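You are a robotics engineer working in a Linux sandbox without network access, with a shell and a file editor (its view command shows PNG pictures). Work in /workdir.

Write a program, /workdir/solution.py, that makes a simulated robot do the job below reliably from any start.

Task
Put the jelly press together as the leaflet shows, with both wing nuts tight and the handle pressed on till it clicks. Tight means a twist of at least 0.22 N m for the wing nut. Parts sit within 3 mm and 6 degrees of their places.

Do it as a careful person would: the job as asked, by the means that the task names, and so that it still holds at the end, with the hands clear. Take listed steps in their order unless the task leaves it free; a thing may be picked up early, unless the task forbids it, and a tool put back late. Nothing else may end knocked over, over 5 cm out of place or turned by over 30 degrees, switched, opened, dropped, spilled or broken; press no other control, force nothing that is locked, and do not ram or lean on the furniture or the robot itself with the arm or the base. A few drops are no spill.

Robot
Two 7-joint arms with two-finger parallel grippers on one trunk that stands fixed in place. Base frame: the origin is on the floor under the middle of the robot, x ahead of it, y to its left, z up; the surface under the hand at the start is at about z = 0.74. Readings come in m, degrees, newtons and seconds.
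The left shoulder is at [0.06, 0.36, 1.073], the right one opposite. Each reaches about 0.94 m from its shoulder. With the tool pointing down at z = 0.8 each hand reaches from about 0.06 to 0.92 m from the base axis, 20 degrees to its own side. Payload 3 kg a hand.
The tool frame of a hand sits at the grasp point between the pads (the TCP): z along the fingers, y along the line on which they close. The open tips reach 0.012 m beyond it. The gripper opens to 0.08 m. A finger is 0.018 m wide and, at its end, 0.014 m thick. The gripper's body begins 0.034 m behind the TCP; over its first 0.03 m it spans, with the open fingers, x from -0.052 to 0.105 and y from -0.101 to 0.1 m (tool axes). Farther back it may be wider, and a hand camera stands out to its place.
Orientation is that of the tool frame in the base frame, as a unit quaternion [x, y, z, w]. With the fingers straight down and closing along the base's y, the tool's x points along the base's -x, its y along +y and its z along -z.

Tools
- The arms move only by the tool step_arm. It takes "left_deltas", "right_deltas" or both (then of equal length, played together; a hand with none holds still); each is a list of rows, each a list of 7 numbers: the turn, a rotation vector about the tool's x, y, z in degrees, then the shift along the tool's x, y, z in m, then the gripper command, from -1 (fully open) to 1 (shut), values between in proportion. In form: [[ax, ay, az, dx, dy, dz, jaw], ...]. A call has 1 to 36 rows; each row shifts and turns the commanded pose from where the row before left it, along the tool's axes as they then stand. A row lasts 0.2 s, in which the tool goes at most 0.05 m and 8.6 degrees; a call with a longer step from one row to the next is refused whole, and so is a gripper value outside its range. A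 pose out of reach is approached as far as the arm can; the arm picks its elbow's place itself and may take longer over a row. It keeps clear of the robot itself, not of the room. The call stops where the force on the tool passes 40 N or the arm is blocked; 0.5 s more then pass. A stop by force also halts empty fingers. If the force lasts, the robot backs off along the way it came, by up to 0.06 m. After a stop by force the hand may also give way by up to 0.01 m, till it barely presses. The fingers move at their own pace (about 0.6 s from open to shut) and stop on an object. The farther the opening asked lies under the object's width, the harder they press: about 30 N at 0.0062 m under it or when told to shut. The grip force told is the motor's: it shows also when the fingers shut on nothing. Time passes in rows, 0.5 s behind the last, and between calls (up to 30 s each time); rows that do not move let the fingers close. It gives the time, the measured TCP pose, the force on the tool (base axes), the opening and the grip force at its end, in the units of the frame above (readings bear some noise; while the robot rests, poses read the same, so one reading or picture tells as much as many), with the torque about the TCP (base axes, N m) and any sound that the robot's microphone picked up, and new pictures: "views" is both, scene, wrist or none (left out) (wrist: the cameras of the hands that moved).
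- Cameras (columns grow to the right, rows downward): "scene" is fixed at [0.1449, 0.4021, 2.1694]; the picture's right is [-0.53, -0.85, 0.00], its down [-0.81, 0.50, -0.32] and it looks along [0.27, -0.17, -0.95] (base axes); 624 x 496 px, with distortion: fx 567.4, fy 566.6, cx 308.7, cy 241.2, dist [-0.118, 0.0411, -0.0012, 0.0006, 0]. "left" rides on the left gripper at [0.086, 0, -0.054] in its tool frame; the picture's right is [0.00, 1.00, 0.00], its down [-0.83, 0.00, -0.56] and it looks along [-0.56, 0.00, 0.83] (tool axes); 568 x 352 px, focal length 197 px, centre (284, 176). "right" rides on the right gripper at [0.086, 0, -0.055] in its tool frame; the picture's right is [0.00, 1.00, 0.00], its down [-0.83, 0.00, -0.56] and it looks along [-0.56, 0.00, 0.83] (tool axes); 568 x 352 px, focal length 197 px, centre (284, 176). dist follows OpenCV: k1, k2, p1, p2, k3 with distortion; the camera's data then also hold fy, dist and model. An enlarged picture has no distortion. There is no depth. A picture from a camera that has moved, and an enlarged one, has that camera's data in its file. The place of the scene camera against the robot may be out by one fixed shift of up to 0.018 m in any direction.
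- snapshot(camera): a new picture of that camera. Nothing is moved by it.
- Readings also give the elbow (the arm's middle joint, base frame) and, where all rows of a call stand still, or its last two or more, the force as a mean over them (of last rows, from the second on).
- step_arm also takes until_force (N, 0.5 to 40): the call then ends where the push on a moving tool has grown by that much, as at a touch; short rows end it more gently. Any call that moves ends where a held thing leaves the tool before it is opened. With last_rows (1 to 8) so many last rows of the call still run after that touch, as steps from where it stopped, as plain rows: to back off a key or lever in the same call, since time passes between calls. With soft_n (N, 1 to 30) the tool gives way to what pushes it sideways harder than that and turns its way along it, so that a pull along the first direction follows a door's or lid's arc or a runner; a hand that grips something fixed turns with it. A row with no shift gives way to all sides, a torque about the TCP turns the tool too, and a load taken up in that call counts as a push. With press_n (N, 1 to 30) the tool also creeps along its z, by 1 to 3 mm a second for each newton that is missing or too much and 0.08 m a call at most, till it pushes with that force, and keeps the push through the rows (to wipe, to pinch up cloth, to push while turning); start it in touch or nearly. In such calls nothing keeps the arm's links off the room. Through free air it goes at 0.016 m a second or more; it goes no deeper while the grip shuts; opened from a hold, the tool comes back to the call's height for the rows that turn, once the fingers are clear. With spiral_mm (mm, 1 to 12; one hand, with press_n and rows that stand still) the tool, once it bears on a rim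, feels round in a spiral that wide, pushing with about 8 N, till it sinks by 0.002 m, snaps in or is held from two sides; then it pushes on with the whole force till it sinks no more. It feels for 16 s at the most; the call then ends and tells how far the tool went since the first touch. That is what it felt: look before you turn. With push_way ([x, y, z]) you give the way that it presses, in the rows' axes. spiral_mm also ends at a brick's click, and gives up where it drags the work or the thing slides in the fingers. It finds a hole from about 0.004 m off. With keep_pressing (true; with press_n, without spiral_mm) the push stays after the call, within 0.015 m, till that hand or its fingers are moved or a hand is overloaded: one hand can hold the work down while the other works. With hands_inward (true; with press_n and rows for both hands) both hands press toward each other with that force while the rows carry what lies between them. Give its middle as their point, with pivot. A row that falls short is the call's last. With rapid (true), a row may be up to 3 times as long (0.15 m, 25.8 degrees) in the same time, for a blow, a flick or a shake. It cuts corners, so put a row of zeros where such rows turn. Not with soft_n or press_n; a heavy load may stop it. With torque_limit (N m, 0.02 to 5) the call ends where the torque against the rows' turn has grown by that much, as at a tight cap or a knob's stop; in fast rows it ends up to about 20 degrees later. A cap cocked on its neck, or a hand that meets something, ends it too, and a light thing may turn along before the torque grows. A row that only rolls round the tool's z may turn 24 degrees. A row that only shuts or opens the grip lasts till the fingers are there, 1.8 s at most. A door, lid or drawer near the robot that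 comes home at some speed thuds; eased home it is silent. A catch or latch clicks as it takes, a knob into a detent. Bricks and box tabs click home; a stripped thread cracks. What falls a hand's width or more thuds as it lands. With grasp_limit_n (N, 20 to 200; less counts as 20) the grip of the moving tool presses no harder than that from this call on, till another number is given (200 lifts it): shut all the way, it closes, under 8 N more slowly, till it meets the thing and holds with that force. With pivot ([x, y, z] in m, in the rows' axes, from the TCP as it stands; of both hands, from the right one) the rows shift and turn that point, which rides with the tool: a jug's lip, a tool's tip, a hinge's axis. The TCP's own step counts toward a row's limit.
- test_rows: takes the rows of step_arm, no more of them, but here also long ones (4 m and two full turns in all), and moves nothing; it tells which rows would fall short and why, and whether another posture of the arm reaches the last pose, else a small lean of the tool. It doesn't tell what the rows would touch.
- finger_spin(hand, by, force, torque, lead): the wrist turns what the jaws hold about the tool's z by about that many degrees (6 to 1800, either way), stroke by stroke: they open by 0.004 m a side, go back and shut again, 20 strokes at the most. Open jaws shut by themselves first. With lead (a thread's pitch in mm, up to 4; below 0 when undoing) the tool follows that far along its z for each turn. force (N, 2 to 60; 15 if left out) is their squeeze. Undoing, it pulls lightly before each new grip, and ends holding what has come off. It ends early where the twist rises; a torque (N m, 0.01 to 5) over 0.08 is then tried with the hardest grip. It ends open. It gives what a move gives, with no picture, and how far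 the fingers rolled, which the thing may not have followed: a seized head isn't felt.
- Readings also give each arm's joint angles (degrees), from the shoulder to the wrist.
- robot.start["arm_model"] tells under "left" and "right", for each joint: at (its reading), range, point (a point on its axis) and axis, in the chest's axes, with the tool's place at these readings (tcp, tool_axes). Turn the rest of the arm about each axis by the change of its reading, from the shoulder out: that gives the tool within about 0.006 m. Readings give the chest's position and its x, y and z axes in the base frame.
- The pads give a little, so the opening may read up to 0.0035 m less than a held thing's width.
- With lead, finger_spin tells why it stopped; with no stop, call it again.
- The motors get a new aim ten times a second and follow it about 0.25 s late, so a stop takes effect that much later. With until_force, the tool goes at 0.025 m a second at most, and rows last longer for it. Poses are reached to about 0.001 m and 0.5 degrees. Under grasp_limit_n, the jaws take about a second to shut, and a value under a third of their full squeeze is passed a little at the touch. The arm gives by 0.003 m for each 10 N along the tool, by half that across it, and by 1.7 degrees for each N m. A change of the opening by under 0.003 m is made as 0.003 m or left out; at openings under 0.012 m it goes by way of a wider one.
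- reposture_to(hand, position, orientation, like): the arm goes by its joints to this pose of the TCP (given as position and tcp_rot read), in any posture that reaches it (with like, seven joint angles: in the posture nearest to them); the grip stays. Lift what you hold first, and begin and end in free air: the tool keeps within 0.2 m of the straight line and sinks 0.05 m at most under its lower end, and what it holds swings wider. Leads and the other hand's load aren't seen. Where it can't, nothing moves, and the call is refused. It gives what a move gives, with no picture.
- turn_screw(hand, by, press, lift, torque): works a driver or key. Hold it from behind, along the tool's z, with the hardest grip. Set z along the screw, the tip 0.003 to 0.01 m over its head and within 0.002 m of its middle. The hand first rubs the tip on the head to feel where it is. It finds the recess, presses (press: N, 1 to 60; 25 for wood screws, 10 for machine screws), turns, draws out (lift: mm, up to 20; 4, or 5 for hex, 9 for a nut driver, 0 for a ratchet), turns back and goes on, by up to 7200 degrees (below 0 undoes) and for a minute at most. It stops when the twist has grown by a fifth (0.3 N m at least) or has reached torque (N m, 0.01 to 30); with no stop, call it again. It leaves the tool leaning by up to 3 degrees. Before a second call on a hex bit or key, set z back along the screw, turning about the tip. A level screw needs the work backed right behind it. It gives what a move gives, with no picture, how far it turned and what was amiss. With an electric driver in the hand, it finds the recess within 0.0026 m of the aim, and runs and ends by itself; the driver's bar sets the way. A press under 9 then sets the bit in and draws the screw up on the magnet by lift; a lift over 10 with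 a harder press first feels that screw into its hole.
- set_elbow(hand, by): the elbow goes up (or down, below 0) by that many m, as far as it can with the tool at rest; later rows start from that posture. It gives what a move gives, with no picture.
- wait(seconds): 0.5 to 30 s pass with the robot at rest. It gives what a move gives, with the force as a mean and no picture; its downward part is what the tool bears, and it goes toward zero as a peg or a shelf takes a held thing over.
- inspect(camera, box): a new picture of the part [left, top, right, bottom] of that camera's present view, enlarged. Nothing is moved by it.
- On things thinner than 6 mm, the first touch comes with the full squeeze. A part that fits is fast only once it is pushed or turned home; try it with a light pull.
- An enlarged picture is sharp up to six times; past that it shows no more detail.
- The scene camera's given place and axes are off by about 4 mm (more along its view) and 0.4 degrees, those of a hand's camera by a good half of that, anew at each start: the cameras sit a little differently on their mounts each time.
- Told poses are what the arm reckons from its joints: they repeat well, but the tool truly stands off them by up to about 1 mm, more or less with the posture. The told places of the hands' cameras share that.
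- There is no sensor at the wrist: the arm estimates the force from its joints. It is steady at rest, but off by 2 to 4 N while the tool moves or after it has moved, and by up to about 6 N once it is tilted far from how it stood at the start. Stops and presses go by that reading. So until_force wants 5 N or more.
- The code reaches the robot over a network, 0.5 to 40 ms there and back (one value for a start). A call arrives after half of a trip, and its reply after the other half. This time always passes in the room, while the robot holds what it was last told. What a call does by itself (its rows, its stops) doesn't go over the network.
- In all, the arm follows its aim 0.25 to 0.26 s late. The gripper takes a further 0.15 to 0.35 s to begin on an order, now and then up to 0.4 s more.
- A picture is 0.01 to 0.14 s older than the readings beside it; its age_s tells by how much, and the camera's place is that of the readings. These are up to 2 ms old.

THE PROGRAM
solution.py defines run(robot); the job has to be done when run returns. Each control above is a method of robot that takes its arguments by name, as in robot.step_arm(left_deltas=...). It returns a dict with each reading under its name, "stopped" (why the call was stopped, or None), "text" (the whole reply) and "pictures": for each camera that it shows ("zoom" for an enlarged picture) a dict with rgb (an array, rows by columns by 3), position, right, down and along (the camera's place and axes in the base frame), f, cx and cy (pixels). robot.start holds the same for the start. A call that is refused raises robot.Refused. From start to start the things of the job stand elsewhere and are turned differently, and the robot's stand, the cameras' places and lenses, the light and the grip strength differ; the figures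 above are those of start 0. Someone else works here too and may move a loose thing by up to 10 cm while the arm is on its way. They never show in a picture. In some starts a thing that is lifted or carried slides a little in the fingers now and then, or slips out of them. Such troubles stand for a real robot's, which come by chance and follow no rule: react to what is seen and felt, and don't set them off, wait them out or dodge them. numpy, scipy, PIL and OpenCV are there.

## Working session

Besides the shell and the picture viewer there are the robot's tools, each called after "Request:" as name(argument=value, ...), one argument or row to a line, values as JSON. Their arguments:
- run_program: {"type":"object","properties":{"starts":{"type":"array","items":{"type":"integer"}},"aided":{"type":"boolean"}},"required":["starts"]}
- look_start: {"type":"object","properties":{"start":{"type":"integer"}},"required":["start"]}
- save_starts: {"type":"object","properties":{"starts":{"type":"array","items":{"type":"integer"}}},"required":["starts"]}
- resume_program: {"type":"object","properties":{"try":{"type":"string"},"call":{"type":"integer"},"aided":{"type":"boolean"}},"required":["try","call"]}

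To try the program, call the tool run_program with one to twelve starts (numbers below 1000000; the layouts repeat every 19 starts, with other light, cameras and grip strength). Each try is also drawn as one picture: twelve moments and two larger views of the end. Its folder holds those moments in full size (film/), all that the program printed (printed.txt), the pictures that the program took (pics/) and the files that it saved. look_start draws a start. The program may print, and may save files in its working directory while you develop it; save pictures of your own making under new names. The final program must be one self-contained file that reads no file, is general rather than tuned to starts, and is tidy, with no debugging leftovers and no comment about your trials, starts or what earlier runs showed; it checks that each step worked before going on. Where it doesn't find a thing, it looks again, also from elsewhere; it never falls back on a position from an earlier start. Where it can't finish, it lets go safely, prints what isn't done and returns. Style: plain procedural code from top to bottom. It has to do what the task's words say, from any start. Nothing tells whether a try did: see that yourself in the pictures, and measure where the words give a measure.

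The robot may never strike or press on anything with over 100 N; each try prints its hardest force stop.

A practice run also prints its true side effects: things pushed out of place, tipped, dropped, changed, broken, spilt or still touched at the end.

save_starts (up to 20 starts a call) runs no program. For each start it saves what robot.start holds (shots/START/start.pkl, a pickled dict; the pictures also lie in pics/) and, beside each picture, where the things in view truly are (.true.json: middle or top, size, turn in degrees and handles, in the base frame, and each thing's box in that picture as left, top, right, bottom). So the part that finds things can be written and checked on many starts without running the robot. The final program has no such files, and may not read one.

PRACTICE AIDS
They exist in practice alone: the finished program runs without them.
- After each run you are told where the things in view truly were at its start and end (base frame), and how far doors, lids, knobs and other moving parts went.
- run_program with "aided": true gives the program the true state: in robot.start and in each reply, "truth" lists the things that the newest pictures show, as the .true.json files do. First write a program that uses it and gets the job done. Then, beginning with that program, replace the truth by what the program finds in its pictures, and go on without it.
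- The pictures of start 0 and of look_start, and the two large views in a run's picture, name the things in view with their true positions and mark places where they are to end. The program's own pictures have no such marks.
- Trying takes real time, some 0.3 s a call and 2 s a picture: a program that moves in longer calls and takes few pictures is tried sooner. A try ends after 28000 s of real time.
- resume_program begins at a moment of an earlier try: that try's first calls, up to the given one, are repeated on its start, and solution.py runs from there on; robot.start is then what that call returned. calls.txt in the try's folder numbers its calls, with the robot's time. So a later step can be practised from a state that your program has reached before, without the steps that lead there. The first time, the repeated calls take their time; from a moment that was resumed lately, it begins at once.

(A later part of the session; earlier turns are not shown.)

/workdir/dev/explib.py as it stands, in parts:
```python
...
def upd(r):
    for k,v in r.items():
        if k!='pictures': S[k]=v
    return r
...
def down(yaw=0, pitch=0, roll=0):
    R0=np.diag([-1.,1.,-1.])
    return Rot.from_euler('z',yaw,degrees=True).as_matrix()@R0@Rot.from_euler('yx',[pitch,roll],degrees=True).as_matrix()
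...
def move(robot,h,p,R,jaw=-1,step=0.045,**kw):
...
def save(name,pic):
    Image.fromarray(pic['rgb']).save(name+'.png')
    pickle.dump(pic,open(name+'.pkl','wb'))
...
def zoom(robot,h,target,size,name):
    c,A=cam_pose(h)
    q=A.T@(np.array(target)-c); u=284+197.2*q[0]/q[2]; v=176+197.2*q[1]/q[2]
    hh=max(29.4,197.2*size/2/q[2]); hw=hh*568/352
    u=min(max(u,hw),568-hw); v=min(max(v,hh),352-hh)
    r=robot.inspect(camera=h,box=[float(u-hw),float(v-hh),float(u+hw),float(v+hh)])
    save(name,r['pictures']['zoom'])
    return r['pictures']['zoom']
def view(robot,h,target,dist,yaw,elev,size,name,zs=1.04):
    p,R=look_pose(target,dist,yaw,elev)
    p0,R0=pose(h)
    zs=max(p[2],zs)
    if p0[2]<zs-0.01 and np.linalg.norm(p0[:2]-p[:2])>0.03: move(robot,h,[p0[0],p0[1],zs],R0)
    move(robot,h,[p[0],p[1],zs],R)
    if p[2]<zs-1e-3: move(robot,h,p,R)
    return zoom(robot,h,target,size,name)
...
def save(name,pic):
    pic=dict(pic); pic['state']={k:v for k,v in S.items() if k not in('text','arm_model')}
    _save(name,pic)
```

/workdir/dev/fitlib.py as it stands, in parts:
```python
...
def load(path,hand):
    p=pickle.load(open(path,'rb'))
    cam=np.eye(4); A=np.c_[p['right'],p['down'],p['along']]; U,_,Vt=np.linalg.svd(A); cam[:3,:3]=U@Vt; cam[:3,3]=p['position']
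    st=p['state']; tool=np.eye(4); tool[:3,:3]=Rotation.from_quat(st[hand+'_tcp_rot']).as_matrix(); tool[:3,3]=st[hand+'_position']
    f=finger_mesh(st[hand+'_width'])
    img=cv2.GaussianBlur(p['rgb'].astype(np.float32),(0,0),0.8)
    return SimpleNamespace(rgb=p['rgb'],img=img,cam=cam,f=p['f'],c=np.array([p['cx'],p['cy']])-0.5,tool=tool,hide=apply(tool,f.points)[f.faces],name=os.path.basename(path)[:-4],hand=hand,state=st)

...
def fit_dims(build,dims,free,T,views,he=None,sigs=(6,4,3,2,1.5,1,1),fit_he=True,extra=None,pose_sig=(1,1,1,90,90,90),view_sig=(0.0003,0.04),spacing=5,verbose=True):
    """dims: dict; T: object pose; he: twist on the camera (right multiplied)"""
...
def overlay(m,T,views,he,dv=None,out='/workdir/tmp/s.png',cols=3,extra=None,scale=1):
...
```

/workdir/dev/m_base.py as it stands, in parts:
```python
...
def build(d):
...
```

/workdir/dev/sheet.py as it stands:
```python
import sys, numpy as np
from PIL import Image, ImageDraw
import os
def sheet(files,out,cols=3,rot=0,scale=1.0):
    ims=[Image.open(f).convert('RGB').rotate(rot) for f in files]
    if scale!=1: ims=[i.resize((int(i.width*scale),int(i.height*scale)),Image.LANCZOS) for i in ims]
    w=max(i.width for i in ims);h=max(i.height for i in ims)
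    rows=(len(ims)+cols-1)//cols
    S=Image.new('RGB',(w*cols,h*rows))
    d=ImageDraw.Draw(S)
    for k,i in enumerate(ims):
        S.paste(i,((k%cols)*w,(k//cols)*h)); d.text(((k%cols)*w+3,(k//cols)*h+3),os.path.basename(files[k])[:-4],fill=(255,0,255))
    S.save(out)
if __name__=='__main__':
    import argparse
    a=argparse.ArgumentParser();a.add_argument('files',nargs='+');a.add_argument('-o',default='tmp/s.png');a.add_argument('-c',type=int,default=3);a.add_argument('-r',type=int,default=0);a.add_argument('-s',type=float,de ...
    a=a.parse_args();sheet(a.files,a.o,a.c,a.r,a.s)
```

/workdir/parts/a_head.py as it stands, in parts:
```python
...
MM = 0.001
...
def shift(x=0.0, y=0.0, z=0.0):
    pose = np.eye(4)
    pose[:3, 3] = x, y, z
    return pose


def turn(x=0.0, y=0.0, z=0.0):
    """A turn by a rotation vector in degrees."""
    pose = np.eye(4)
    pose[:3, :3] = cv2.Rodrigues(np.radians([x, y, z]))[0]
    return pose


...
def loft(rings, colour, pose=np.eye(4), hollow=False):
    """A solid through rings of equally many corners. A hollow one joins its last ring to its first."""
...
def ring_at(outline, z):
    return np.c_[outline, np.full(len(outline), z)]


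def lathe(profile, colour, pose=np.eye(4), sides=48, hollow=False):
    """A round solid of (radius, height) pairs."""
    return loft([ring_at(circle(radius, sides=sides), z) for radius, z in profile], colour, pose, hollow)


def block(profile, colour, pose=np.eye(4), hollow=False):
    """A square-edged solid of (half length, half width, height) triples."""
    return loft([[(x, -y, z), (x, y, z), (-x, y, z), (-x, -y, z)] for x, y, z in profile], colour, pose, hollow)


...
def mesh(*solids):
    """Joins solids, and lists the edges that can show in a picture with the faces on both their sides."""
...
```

View /workdir/tmp/s.png

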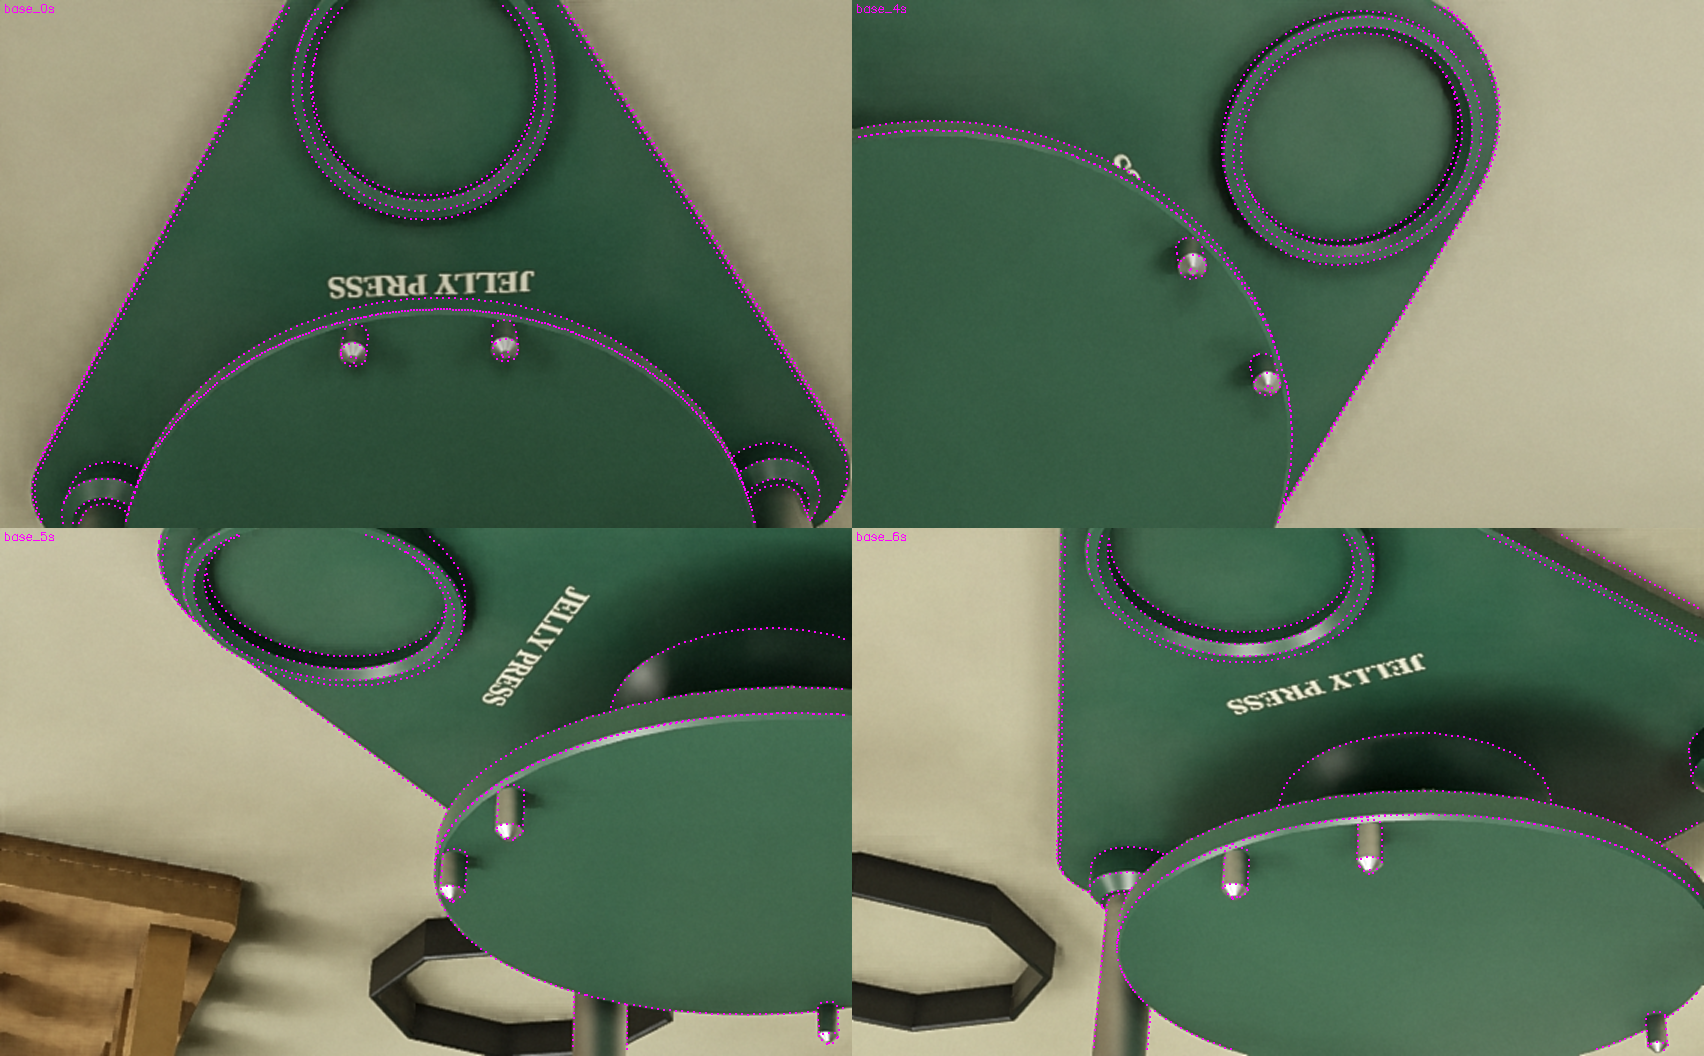

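View /workdir/tmp/s2.png

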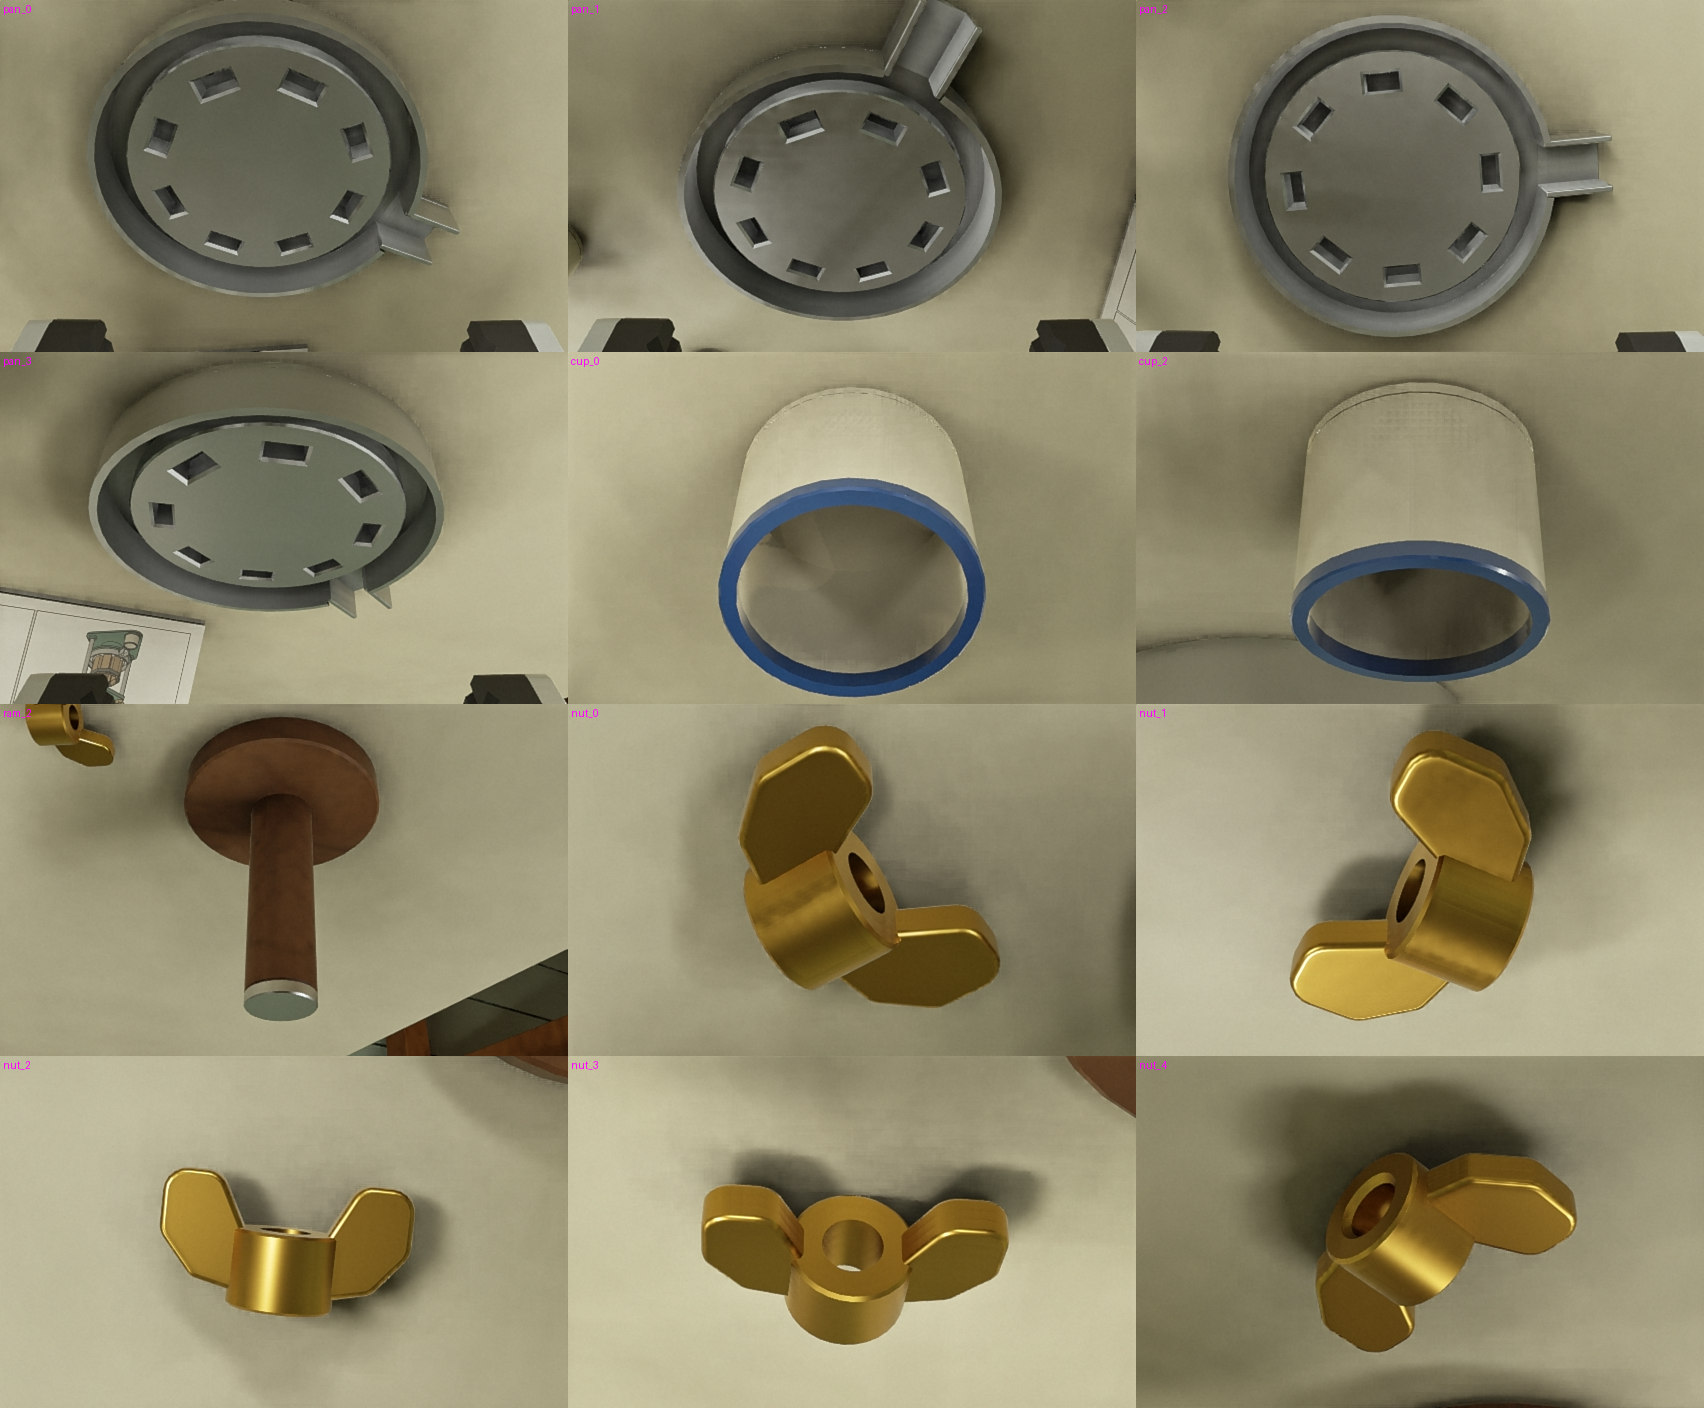

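```bash
cd /workdir/dev; cat > m_left.py <<'E'
from fitlib import *
_,_,he=pickle.load(open('/workdir/tmp/base2.pkl','rb'))
def pan(d):
    d=SimpleNamespace(**d)
    s=[lathe([(d.ro,0),(d.ro,d.h),(d.ri,d.h),(d.ri,d.g)],'steel',sides=72,hollow=True),
       lathe([(d.rf,d.g),(d.rf,d.f-d.fc),(d.rf-d.fc,d.f),(52,d.f-2.3)],'steel',sides=72)]
    for k in range(8):
        s.append(block([(d.a+d.c,d.b+d.c,d.f),(d.a,d.b,d.f-d.cz)],'steel',turn(z=45*k)@shift(y=d.R*MM),hollow=True))
    for x in (-1,1):
        s.append(block([(d.wt,(d.sl-73)/2,0),(d.wt,(d.sl-73)/2,d.sh)],'steel',shift(x*d.sx*MM,-(d.sl+73)/2*MM)))
    s.append(block([(d.sx,(d.sl-73)/2,0),(d.sx,(d.sl-73)/2,d.sg)],'steel',shift(0,-(d.sl+73)/2*MM)))
    return mesh(*s)
def cup(d):
    d=SimpleNamespace(**d)
    return mesh(lathe([(d.r,0),(d.r,d.z)],'cream'),lathe([(d.ro,d.z),(d.ro,d.h),(d.ri,d.h),(d.ri,d.z+0.01)],'blue',hollow=True))
def ram(d):
    d=SimpleNamespace(**d)
    return mesh(lathe([(d.r,0),(d.r,d.t-d.c),(d.r-d.c,d.t)],'brown'),lathe([(d.s,d.t),(d.s,d.z)],'brown',sides=32),lathe([(d.s2,d.z),(d.s2,d.h-d.c2),(d.s2-d.c2,d.h)],'steel',sides=32))
def nut(d):
    D=d; d=SimpleNamespace(**d)
    s=[lathe([(d.r,0),(d.r,d.h-d.c),(d.r-d.c,d.h),(d.ri,d.h),(d.ri,0)],'brass',sides=32,hollow=True)]
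    out=np.array([(D[f'x{k}'],D[f'y{k}']) for k in range(7)])
    for a in (0,180):
        s.append(loft([ring_at(out,-d.t),ring_at(out,d.t)],'brass',turn(z=a)@turn(x=90)))
    return mesh(*s)
flat=(1,1,1e-4,1e-3,1e-3,90)
def go(name,build,D,T,first,fixed,ps=flat,run='007_start4',hand='left',he=he,s1=(10,8,6,4,3,2),s2=(3,2,1.5,1.2,1,1,0.8),cols=3,sc=1,fit_he=False):
    V=[load(f,hand) for f in sorted(glob.glob(f'/workdir/runs/{run}/{name}_*.pkl'))]
    print(name)
    d,T,h2,dv=fit_dims(build,D,first,T,V,he,sigs=s1,fit_he=fit_he,pose_sig=ps,verbose=False,spacing=3)
    d,T,h2,dv=fit_dims(build,d,[k for k in d if k not in fixed],T,V,h2,sigs=s2,fit_he=fit_he,pose_sig=ps,spacing=3)
    overlay(build(d),T,V,h2,dv,out=f'/workdir/tmp/o_{name}.png',cols=cols,scale=sc)
    return d,T,h2
if __name__=='__main__':
    go('pan',pan,dict(ro=75,h=24,ri=72,g=4,rf=61,f=15,fc=1.5,a=7.5,b=3.5,c=1.7,cz=1.7,R=46,wt=1.2,sx=12,sl=102,sh=24,sg=3),shift(0.7,0.348,0.74)@turn(z=156)@shift(y=0.0135),['f','rf'],['ro'],cols=2,sc=1.5)
    go('cup',cup,dict(r=26.7,z=43,ro=27,h=46,ri=23.5),shift(0.522,0.301,0.74),[],[],ps=(1,1,1e-4,1e-3,1e-3,1e-3))
    go('ram',ram,dict(r=39,t=12,c=1,s=11,z=93,s2=11,h=96,c2=1),shift(0.507,0.58,0.74),['s'],[],ps=(1,1,1e-4,1e-3,1e-3,1e-3))
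    D=dict(r=9,h=13,c=0.7,ri=4.1,t=2.7)
    for k,(x,y) in enumerate([(6.5,3),(14,5),(20.5,12.5),(21,19),(18,22),(12,21.5),(6.5,13)]): D[f'x{k}']=x;D[f'y{k}']=y
    for yaw in (-146,):
      for roll in (15,):
        go('nut',nut,D,shift(0.507,0.494,0.749)@turn(z=yaw)@turn(x=90)@turn(z=roll)@shift(z=-0.011),[],[],ps=(1,1,1,90,90,90),s1=(20,16,12,10,8,6,4,3))
E
python3 m_left.py; cd ../tmp; python3 - <<'E'
from PIL import Image
ims=[Image.open(f'o_{n}.png') for n in ('cup','ram','nut')]
S=Image.new('RGB',(ims[0].width,sum(i.height for i in ims)));y=0
for i in ims: S.paste(i,(0,y));y+=i.height
S.save('s2.png')
E
cd /workdir; cat dev/explib.py > solution.py; cat >> solution.py <<'E'
def grip(robot,h,jaw):
    r=upd(robot.step_arm(**{h+'_deltas':[[0,0,0,0,0,0,jaw]]},views='none')); print(r['text'].replace('\n',' | '))
def run(robot):
    upd(robot.start)
    move(robot,'left',[0.45,0.5,1.15],down(0))
    h='right'
    # start 13
    for i,(yaw,el,d) in enumerate([(0,56,0.22),(90,56,0.3),(170,56,0.3),(45,85,0.3)]):
        view(robot,h,[0.523,-0.115,0.748],d,yaw,el,0.13,f'hoop_{i}')
    for i,(yaw,el,d) in enumerate([(0,56,0.2),(90,56,0.2),(35,85,0.24),(120,38,0.22)]):
        view(robot,h,[0.67,-0.192,0.754],d,yaw,el,0.1,f'handle_{i}')
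    for i,(yaw,el,d) in enumerate([(0,56,0.25),(90,56,0.25),(90,85,0.28),(90,30,0.27),(170,45,0.27)]):
        view(robot,h,[0.433,-0.405,0.785],d,yaw,el,0.18,f'beam_{i}')
        zoom(robot,h,[0.433,-0.405,0.785],0.09,f'beam_{i}z')
    for i,(yaw,el,d) in enumerate([(0,56,0.25),(90,56,0.25),(45,85,0.28),(60,35,0.27),(170,45,0.27)]):
        view(robot,h,[0.381,-0.193,0.80],d,yaw,el,0.12,f'stave_{i}')
        zoom(robot,h,[0.359,-0.098,0.78],0.25,f'rack_{i}')
E
python3 -c "
import json
for t in json.load(open('shots/13/pics/000_scene.true.json'))['things']: print(t['name'],t['centre'],t['yaw'])"
```

```text
pan
h=23.77(0.11)  ri=71.95(0.04)  g=3.91(0.15)  rf=60.93(0.04)  f=14.67(0.12)  fc=-0.01(0.04)  a=8.20(0.05)  b=4.18(0.04)  c=-0.02(0.05)  cz=0.27(0.08)  R=47.05(0.03)  wt=0.03(0.06)  sx=11.72(0.06)  sl=101.67(0.14)  sh=20.64(0.23)  sg=2.41(0.41)
inl 0.75 pose [693.07 335.2  740.23  -0.    -0.   156.02] he [-1.12 -2.31  0.52 -0.1   0.2  -0.28]
view dev mm [0.55 1.34 1.37 0.72]
cup
r=27.13(0.04)  z=41.04(0.08)  ro=27.02(0.03)  h=45.23(0.08)  ri=23.66(0.03)
inl 0.79 pose [522.13 299.32 740.22   0.     0.     0.  ] he [-1.12 -2.31  0.52 -0.1   0.2  -0.28]
view dev mm [0.46 1.2  0.89]
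ram
r=39.09(0.07)  t=11.29(0.15)  c=-0.02(0.05)  s=12.00(0.04)  z=90.96(0.16)  s2=12.04(0.05)  h=94.68(0.15)  c2=0.00(0.07)
inl 0.8 pose [508.35 577.4  740.31   0.    -0.     0.  ] he [-1.12 -2.31  0.52 -0.1   0.2  -0.28]
view dev mm [0.73 1.28 0.5 ]
nut
r=9.08(0.02)  h=12.67(0.03)  c=0.51(0.02)  ri=4.35(0.04)  t=2.60(0.02)  x0=6.77(1.95)  y0=1.83(0.45)  x1=15.06(0.07)  y1=3.78(0.06)  x2=20.71(0.05)  y2=10.44(0.08)  x3=20.75(0.05)  y3=19.19(0.10)  x4=17.91(0.08)  y4=21.58(0.05)  x5=11.88(0.05)  y5=21.17(0.06)  x6=6.92(0.11)  y6=12.38(0.21)
inl 0.73 pose [ 512.06  483.79  749.14   33.04 -107.8  -107.81] he [-1.12 -2.31  0.52 -0.1   0.2  -0.28]
view dev mm [0.4  0.75 0.27 0.82 0.57]
press base [0.59, 0.085, 0.852] -92.0
juice cup [0.4, 0.401, 0.763] -88.0
juice pan [0.566, 0.335, 0.752] 166.0
oak stave [0.337, -0.002, 0.794] -5.0
oak stave [0.332, -0.064, 0.794] -5.0
oak stave [0.326, -0.126, 0.794] -5.0
oak stave [0.321, -0.188, 0.794] -5.0
oak stave [0.397, -0.008, 0.794] -5.0
oak stave [0.391, -0.069, 0.794] -5.0
oak stave [0.386, -0.131, 0.794] -5.0
oak stave [0.381, -0.193, 0.794] -5.0
basket hoop [0.523, -0.115, 0.748] -90.0
cross beam [0.433, -0.405, 0.781] -178.0
wing nut [0.584, 0.589, 0.749] -15.0
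wing nut [0.466, -0.214, 0.749] -108.0
press handle [0.67, -0.192, 0.754] -145.0
```

Request:
run_program(
  starts=[13],
  aided=true,
)

```text
start 13: the program ran to its end; ended at 94 s after 82 calls; force stops 0; side effects: none; picture: runs/008_start13/film.png
truly, at the start (base frame, m): press base middle [0.59, 0.085, 0.852], turned -92.0 degrees; juice cup middle [0.4, 0.401, 0.763], turned -88.0 degrees; juice pan middle [0.566, 0.335, 0.752], turned 166.0 degrees; oak stave middle [0.337, -0.002, 0.794], turned -5.0 degrees; oak stave middle [0.332, -0.064, 0.794], turned -5.0 degrees; oak stave middle [0.326, -0.126, 0.794], turned -5.0 degrees; oak stave middle [0.321, -0.188, 0.794], turned -5.0 degrees; oak stave middle [0.397, -0.008, 0.794], turned -5.0 degrees; oak stave middle [0.391, -0.069, 0.794], turned -5.0 degrees; oak stave middle [0.386, -0.131, 0.794], turned -5.0 degrees; oak stave middle [0.381, -0.193, 0.794], turned -5.0 degrees; basket hoop middle [0.523, -0.115, 0.748], turned -90.0 degrees; cross beam middle [0.433, -0.405, 0.781], turned -178.0 degrees; wing nut middle [0.584, 0.589, 0.749], turned -15.0 degrees; wing nut middle [0.466, -0.214, 0.749], turned -108.0 degrees; press handle middle [0.67, -0.192, 0.754], turned -145.0 degrees
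truly, at the end (base frame, m): press base middle [0.59, 0.085, 0.852], turned -92.0 degrees; juice cup middle [0.4, 0.401, 0.763], turned -88.0 degrees; juice pan middle [0.566, 0.335, 0.752], turned 166.0 degrees; oak stave middle [0.337, -0.002, 0.794], turned -5.0 degrees; oak stave middle [0.332, -0.064, 0.794], turned -5.0 degrees; oak stave middle [0.326, -0.126, 0.794], turned -5.0 degrees; oak stave middle [0.321, -0.188, 0.794], turned -5.0 degrees; oak stave middle [0.397, -0.008, 0.794], turned -5.0 degrees; oak stave middle [0.391, -0.069, 0.794], turned -5.0 degrees; oak stave middle [0.386, -0.131, 0.794], turned -5.0 degrees; oak stave middle [0.381, -0.193, 0.794], turned -5.0 degrees; basket hoop middle [0.523, -0.115, 0.748], turned -90.0 degrees; press ram middle [0.344, 0.557, 0.788], turned -89.0 degrees; cross beam middle [0.433, -0.405, 0.781], turned -178.0 degrees; wing nut middle [0.584, 0.589, 0.749], turned -15.0 degrees; wing nut middle [0.466, -0.214, 0.749], turned -108.0 degrees
7] 0.08 [0.5, -27.5, -14.9, 150.4, -8.2, 56.4, -98.4]
right at [ 0.4337 -0.3821  1.0398] err [ 0.7 -1.2 -0.2] 0.36 [-0.8, -26.3, 9.2, 151.5, -29.0, 61.6, -67.1]
right at [ 0.4328 -0.3802  0.9747] err [-0.2  0.7  0.3] 0.25 [-2.2, -19.3, 9.7, 155.5, -32.9, 52.4, -60.6]
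right at [ 0.4324 -0.3804  1.0399] err [-0.4 -0.2 -0.1] 0.11 [-2.1, -26.5, 10.5, 151.6, -27.5, 61.6, -68.0]
right at [ 0.4332 -0.5374  1.041 ] err [0.2 0.3 1. ] 0.34 [2.4, -15.9, -35.1, 137.2, 14.1, 69.9, -127.1]
right at [ 0.432  -0.5392  0.9086] err [-1.  -1.5  0.2] 0.19 [4.7, 1.1, -37.5, 143.2, 27.5, 53.9, -142.8]
right at [ 0.4327 -0.5383  1.0395] err [ 0.7  0.9 -0.5] 0.41 [2.3, -16.0, -35.0, 137.4, 13.4, 69.5, -126.7]
right at [ 0.5279 -0.421   1.0398] err [ 0.1  0.7 -0.2] 0.47 [17.9, -5.2, -24.9, 127.0, -1.9, 68.7, -176.3]
right at [ 0.5278 -0.4214  0.9386] err [0.  0.3 0. ] 0.52 [17.1, 4.2, -24.8, 133.1, 2.8, 54.3, -179.3]
right at [ 0.5271 -0.4217  1.0397] err [-0.7 -0.3 -0.3] 0.37 [16.7, -5.5, -23.9, 127.3, -1.6, 68.6, -175.9]
right at [ 0.327  -0.1929  1.0414] err [-0.   0.1  1.4] 0.39 [6.1, -45.4, 25.1, 160.1, 19.8, 64.1, 15.6]
right at [ 0.3272 -0.1925  0.9526] err [0.2 0.5 0.1] 0.4 [6.7, -34.4, 29.6, 167.5, 23.2, 46.1, 14.9]
right at [ 0.3264 -0.1931  1.0398] err [-0.8 -0.6 -0.2] 0.53 [6.0, -45.8, 25.4, 160.6, 20.3, 63.6, 14.6]
right at [ 0.3814 -0.2469  1.0401] err [0.4 0.1 0.1] 0.45 [19.0, -35.6, 0.6, 157.2, -0.2, 58.6, -70.7]
right at [ 0.3812 -0.2469  0.9523] err [ 0.2  0.1 -0.2] 0.55 [19.2, -25.5, 0.3, 164.2, 0.1, 41.5, -70.2]
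right at [ 0.3803 -0.2463  1.0401] err [-0.9  0.6  0.1] 0.11 [18.1, -35.9, 1.3, 157.3, 0.9, 58.7, -70.8]
right at [ 0.3979 -0.1759  1.0399] err [-0.2  0.  -0.1] 0.46 [11.2, -8.8, 20.2, 130.6, -4.5, 86.0, -13.3]
right at [ 0.3978 -0.1761  0.9891] err [-0.3 -0.2 -0.3] 0.45 [11.2, -4.7, 20.3, 134.2, -5.1, 78.8, -12.0]
right at [ 0.398  -0.1763  1.0401] err [ 0.2 -0.2  0.1] 0.16 [11.3, -8.8, 19.8, 130.5, -4.0, 86.2, -13.9]
right at [ 0.3196 -0.2985  1.04  ] err [-0.7 -0.3  0. ] 0.3 [-22.3, -69.6, 25.0, 173.4, 45.7, 72.6, -85.5]
right at [ 0.3217 -0.2984  0.9945] err [ 1.4 -0.2 60. ] 0.44 [-56.8, -98.3, 55.4, 173.7, 76.3, 108.7, -106.1]
right at [ 0.3211 -0.2988  1.04  ] err [-0.6 -0.4  0. ] 0.0 [-56.2, -91.4, 44.8, 169.1, 65.6, 105.1, -104.0]
right at [ 0.4758 -0.2098  1.0402] err [ 0.  -0.1  0.2] 0.35 [-67.0, -48.6, 72.0, 130.1, 46.1, 86.3, -188.2]
right at [ 0.4757 -0.2098  0.9536] err [-0.1 -0.1  0. ] 0.26 [-71.5, -48.8, 83.8, 135.2, 52.8, 76.3, -190.5]
```

View /workdir/tmp/o_pan.png

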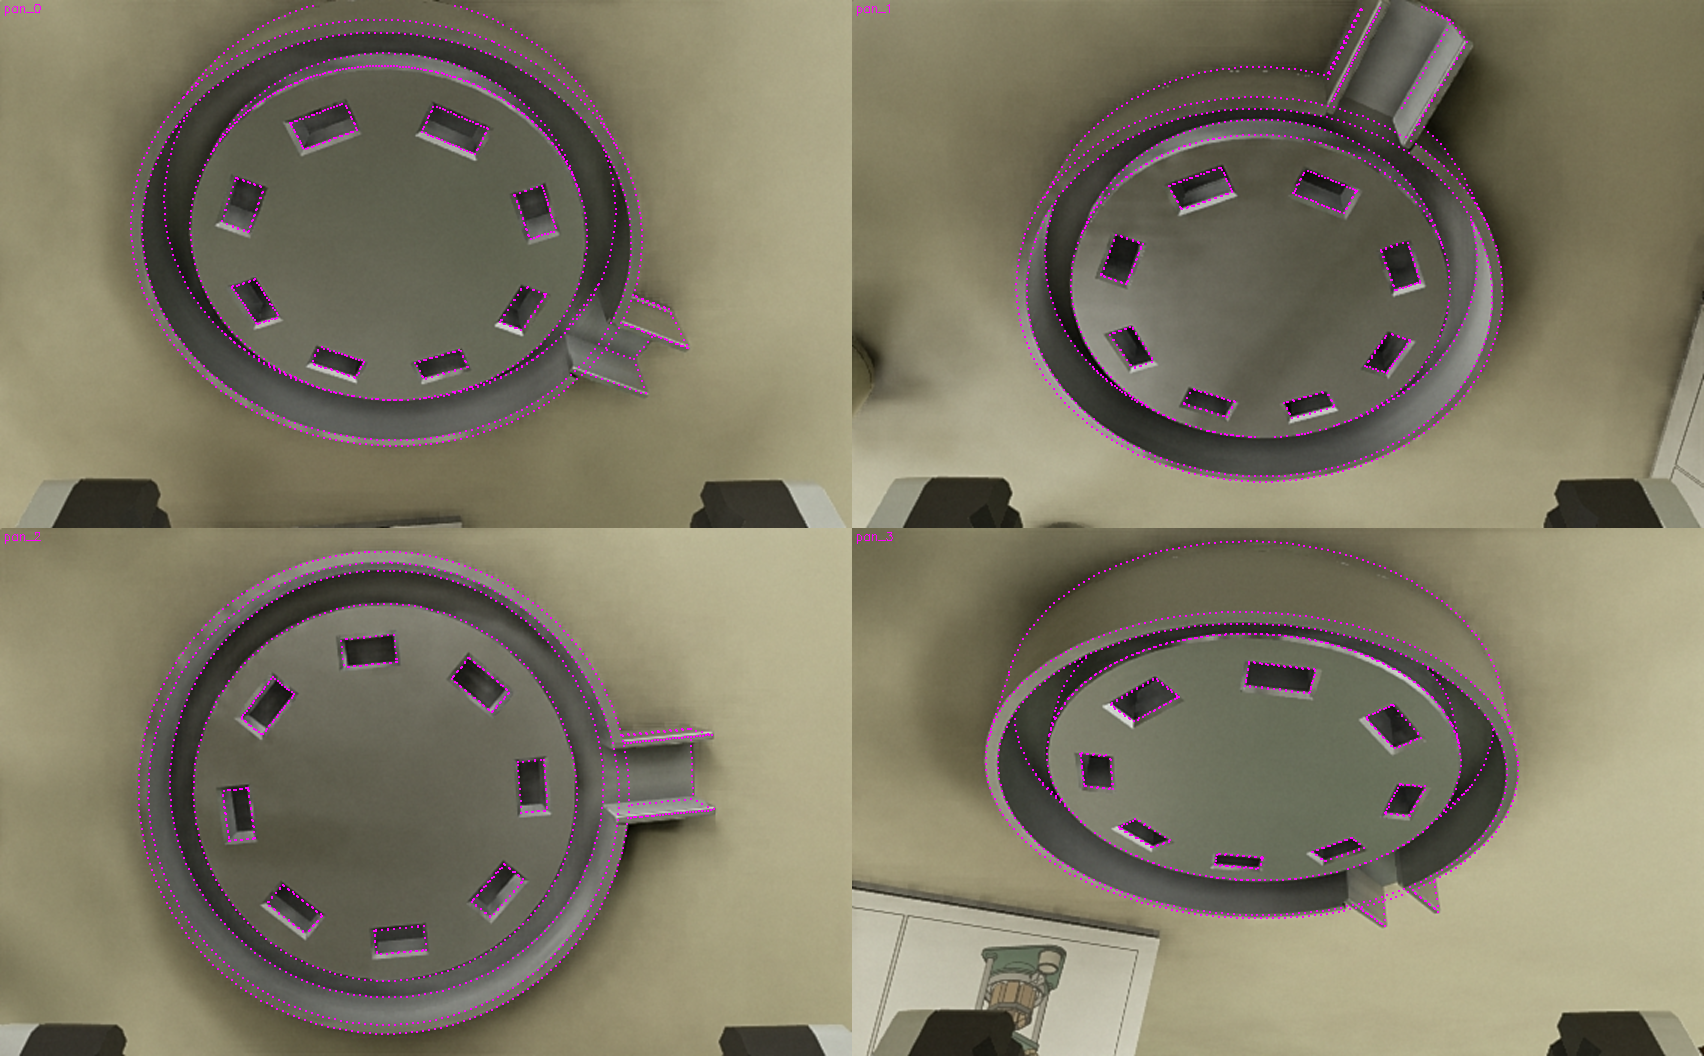

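View /workdir/tmp/s2.png

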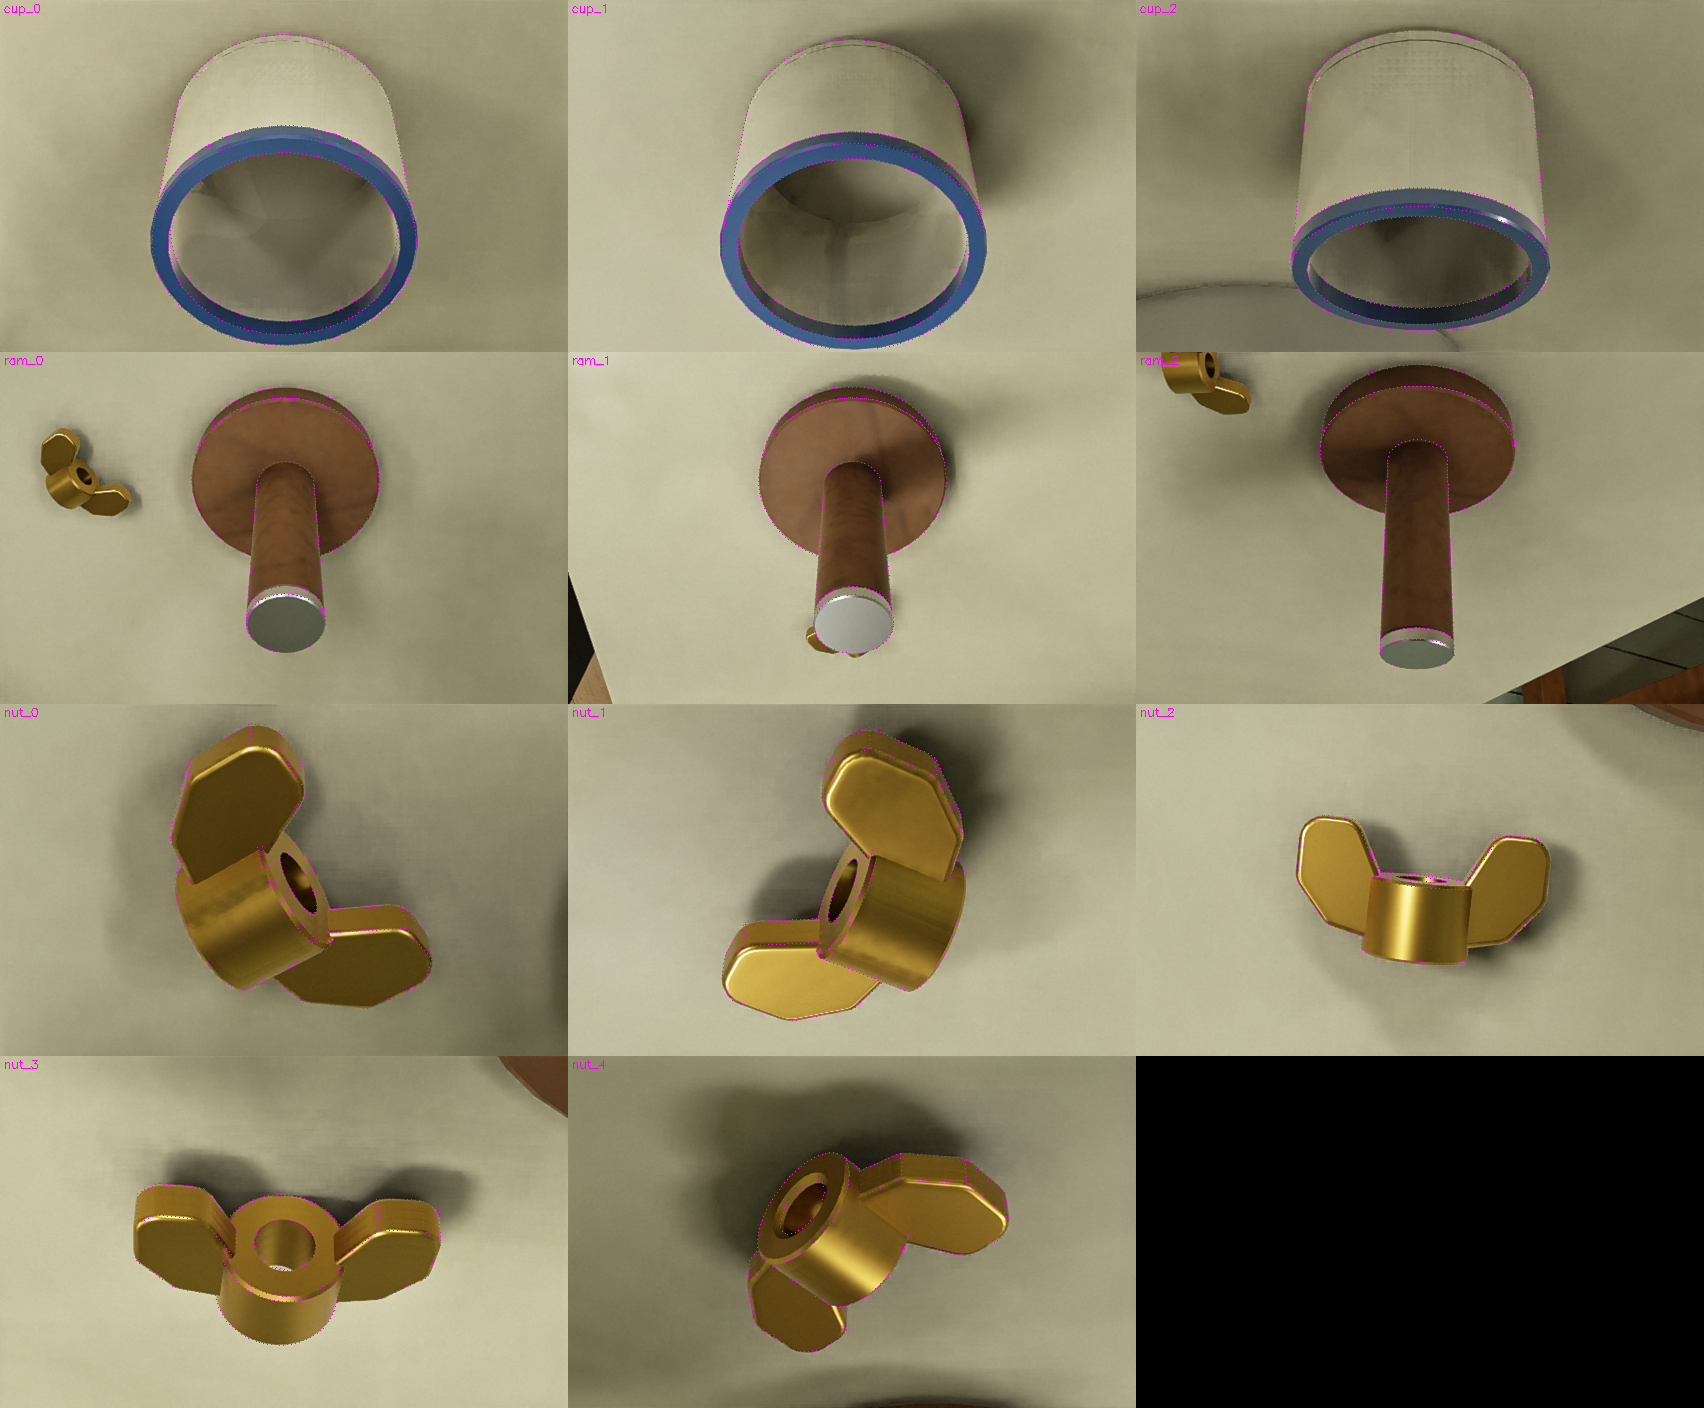

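```bash
cd /workdir/runs/008_start13; python3 ../../dev/sheet.py handle_[013].png beam_[1234]z.png beam_4.png stave_[134].png rack_2.png -o ../../tmp/s.png -c 3; python3 -c "
from scipy.spatial.transform import Rotation as R
print(R.from_rotvec([33.04,-107.8,-107.81],degrees=True).as_matrix().round(3))"
```

```text
[[-0.828  0.001 -0.561]
 [-0.561  0.     0.828]
 [ 0.001  1.     0.   ]]
```

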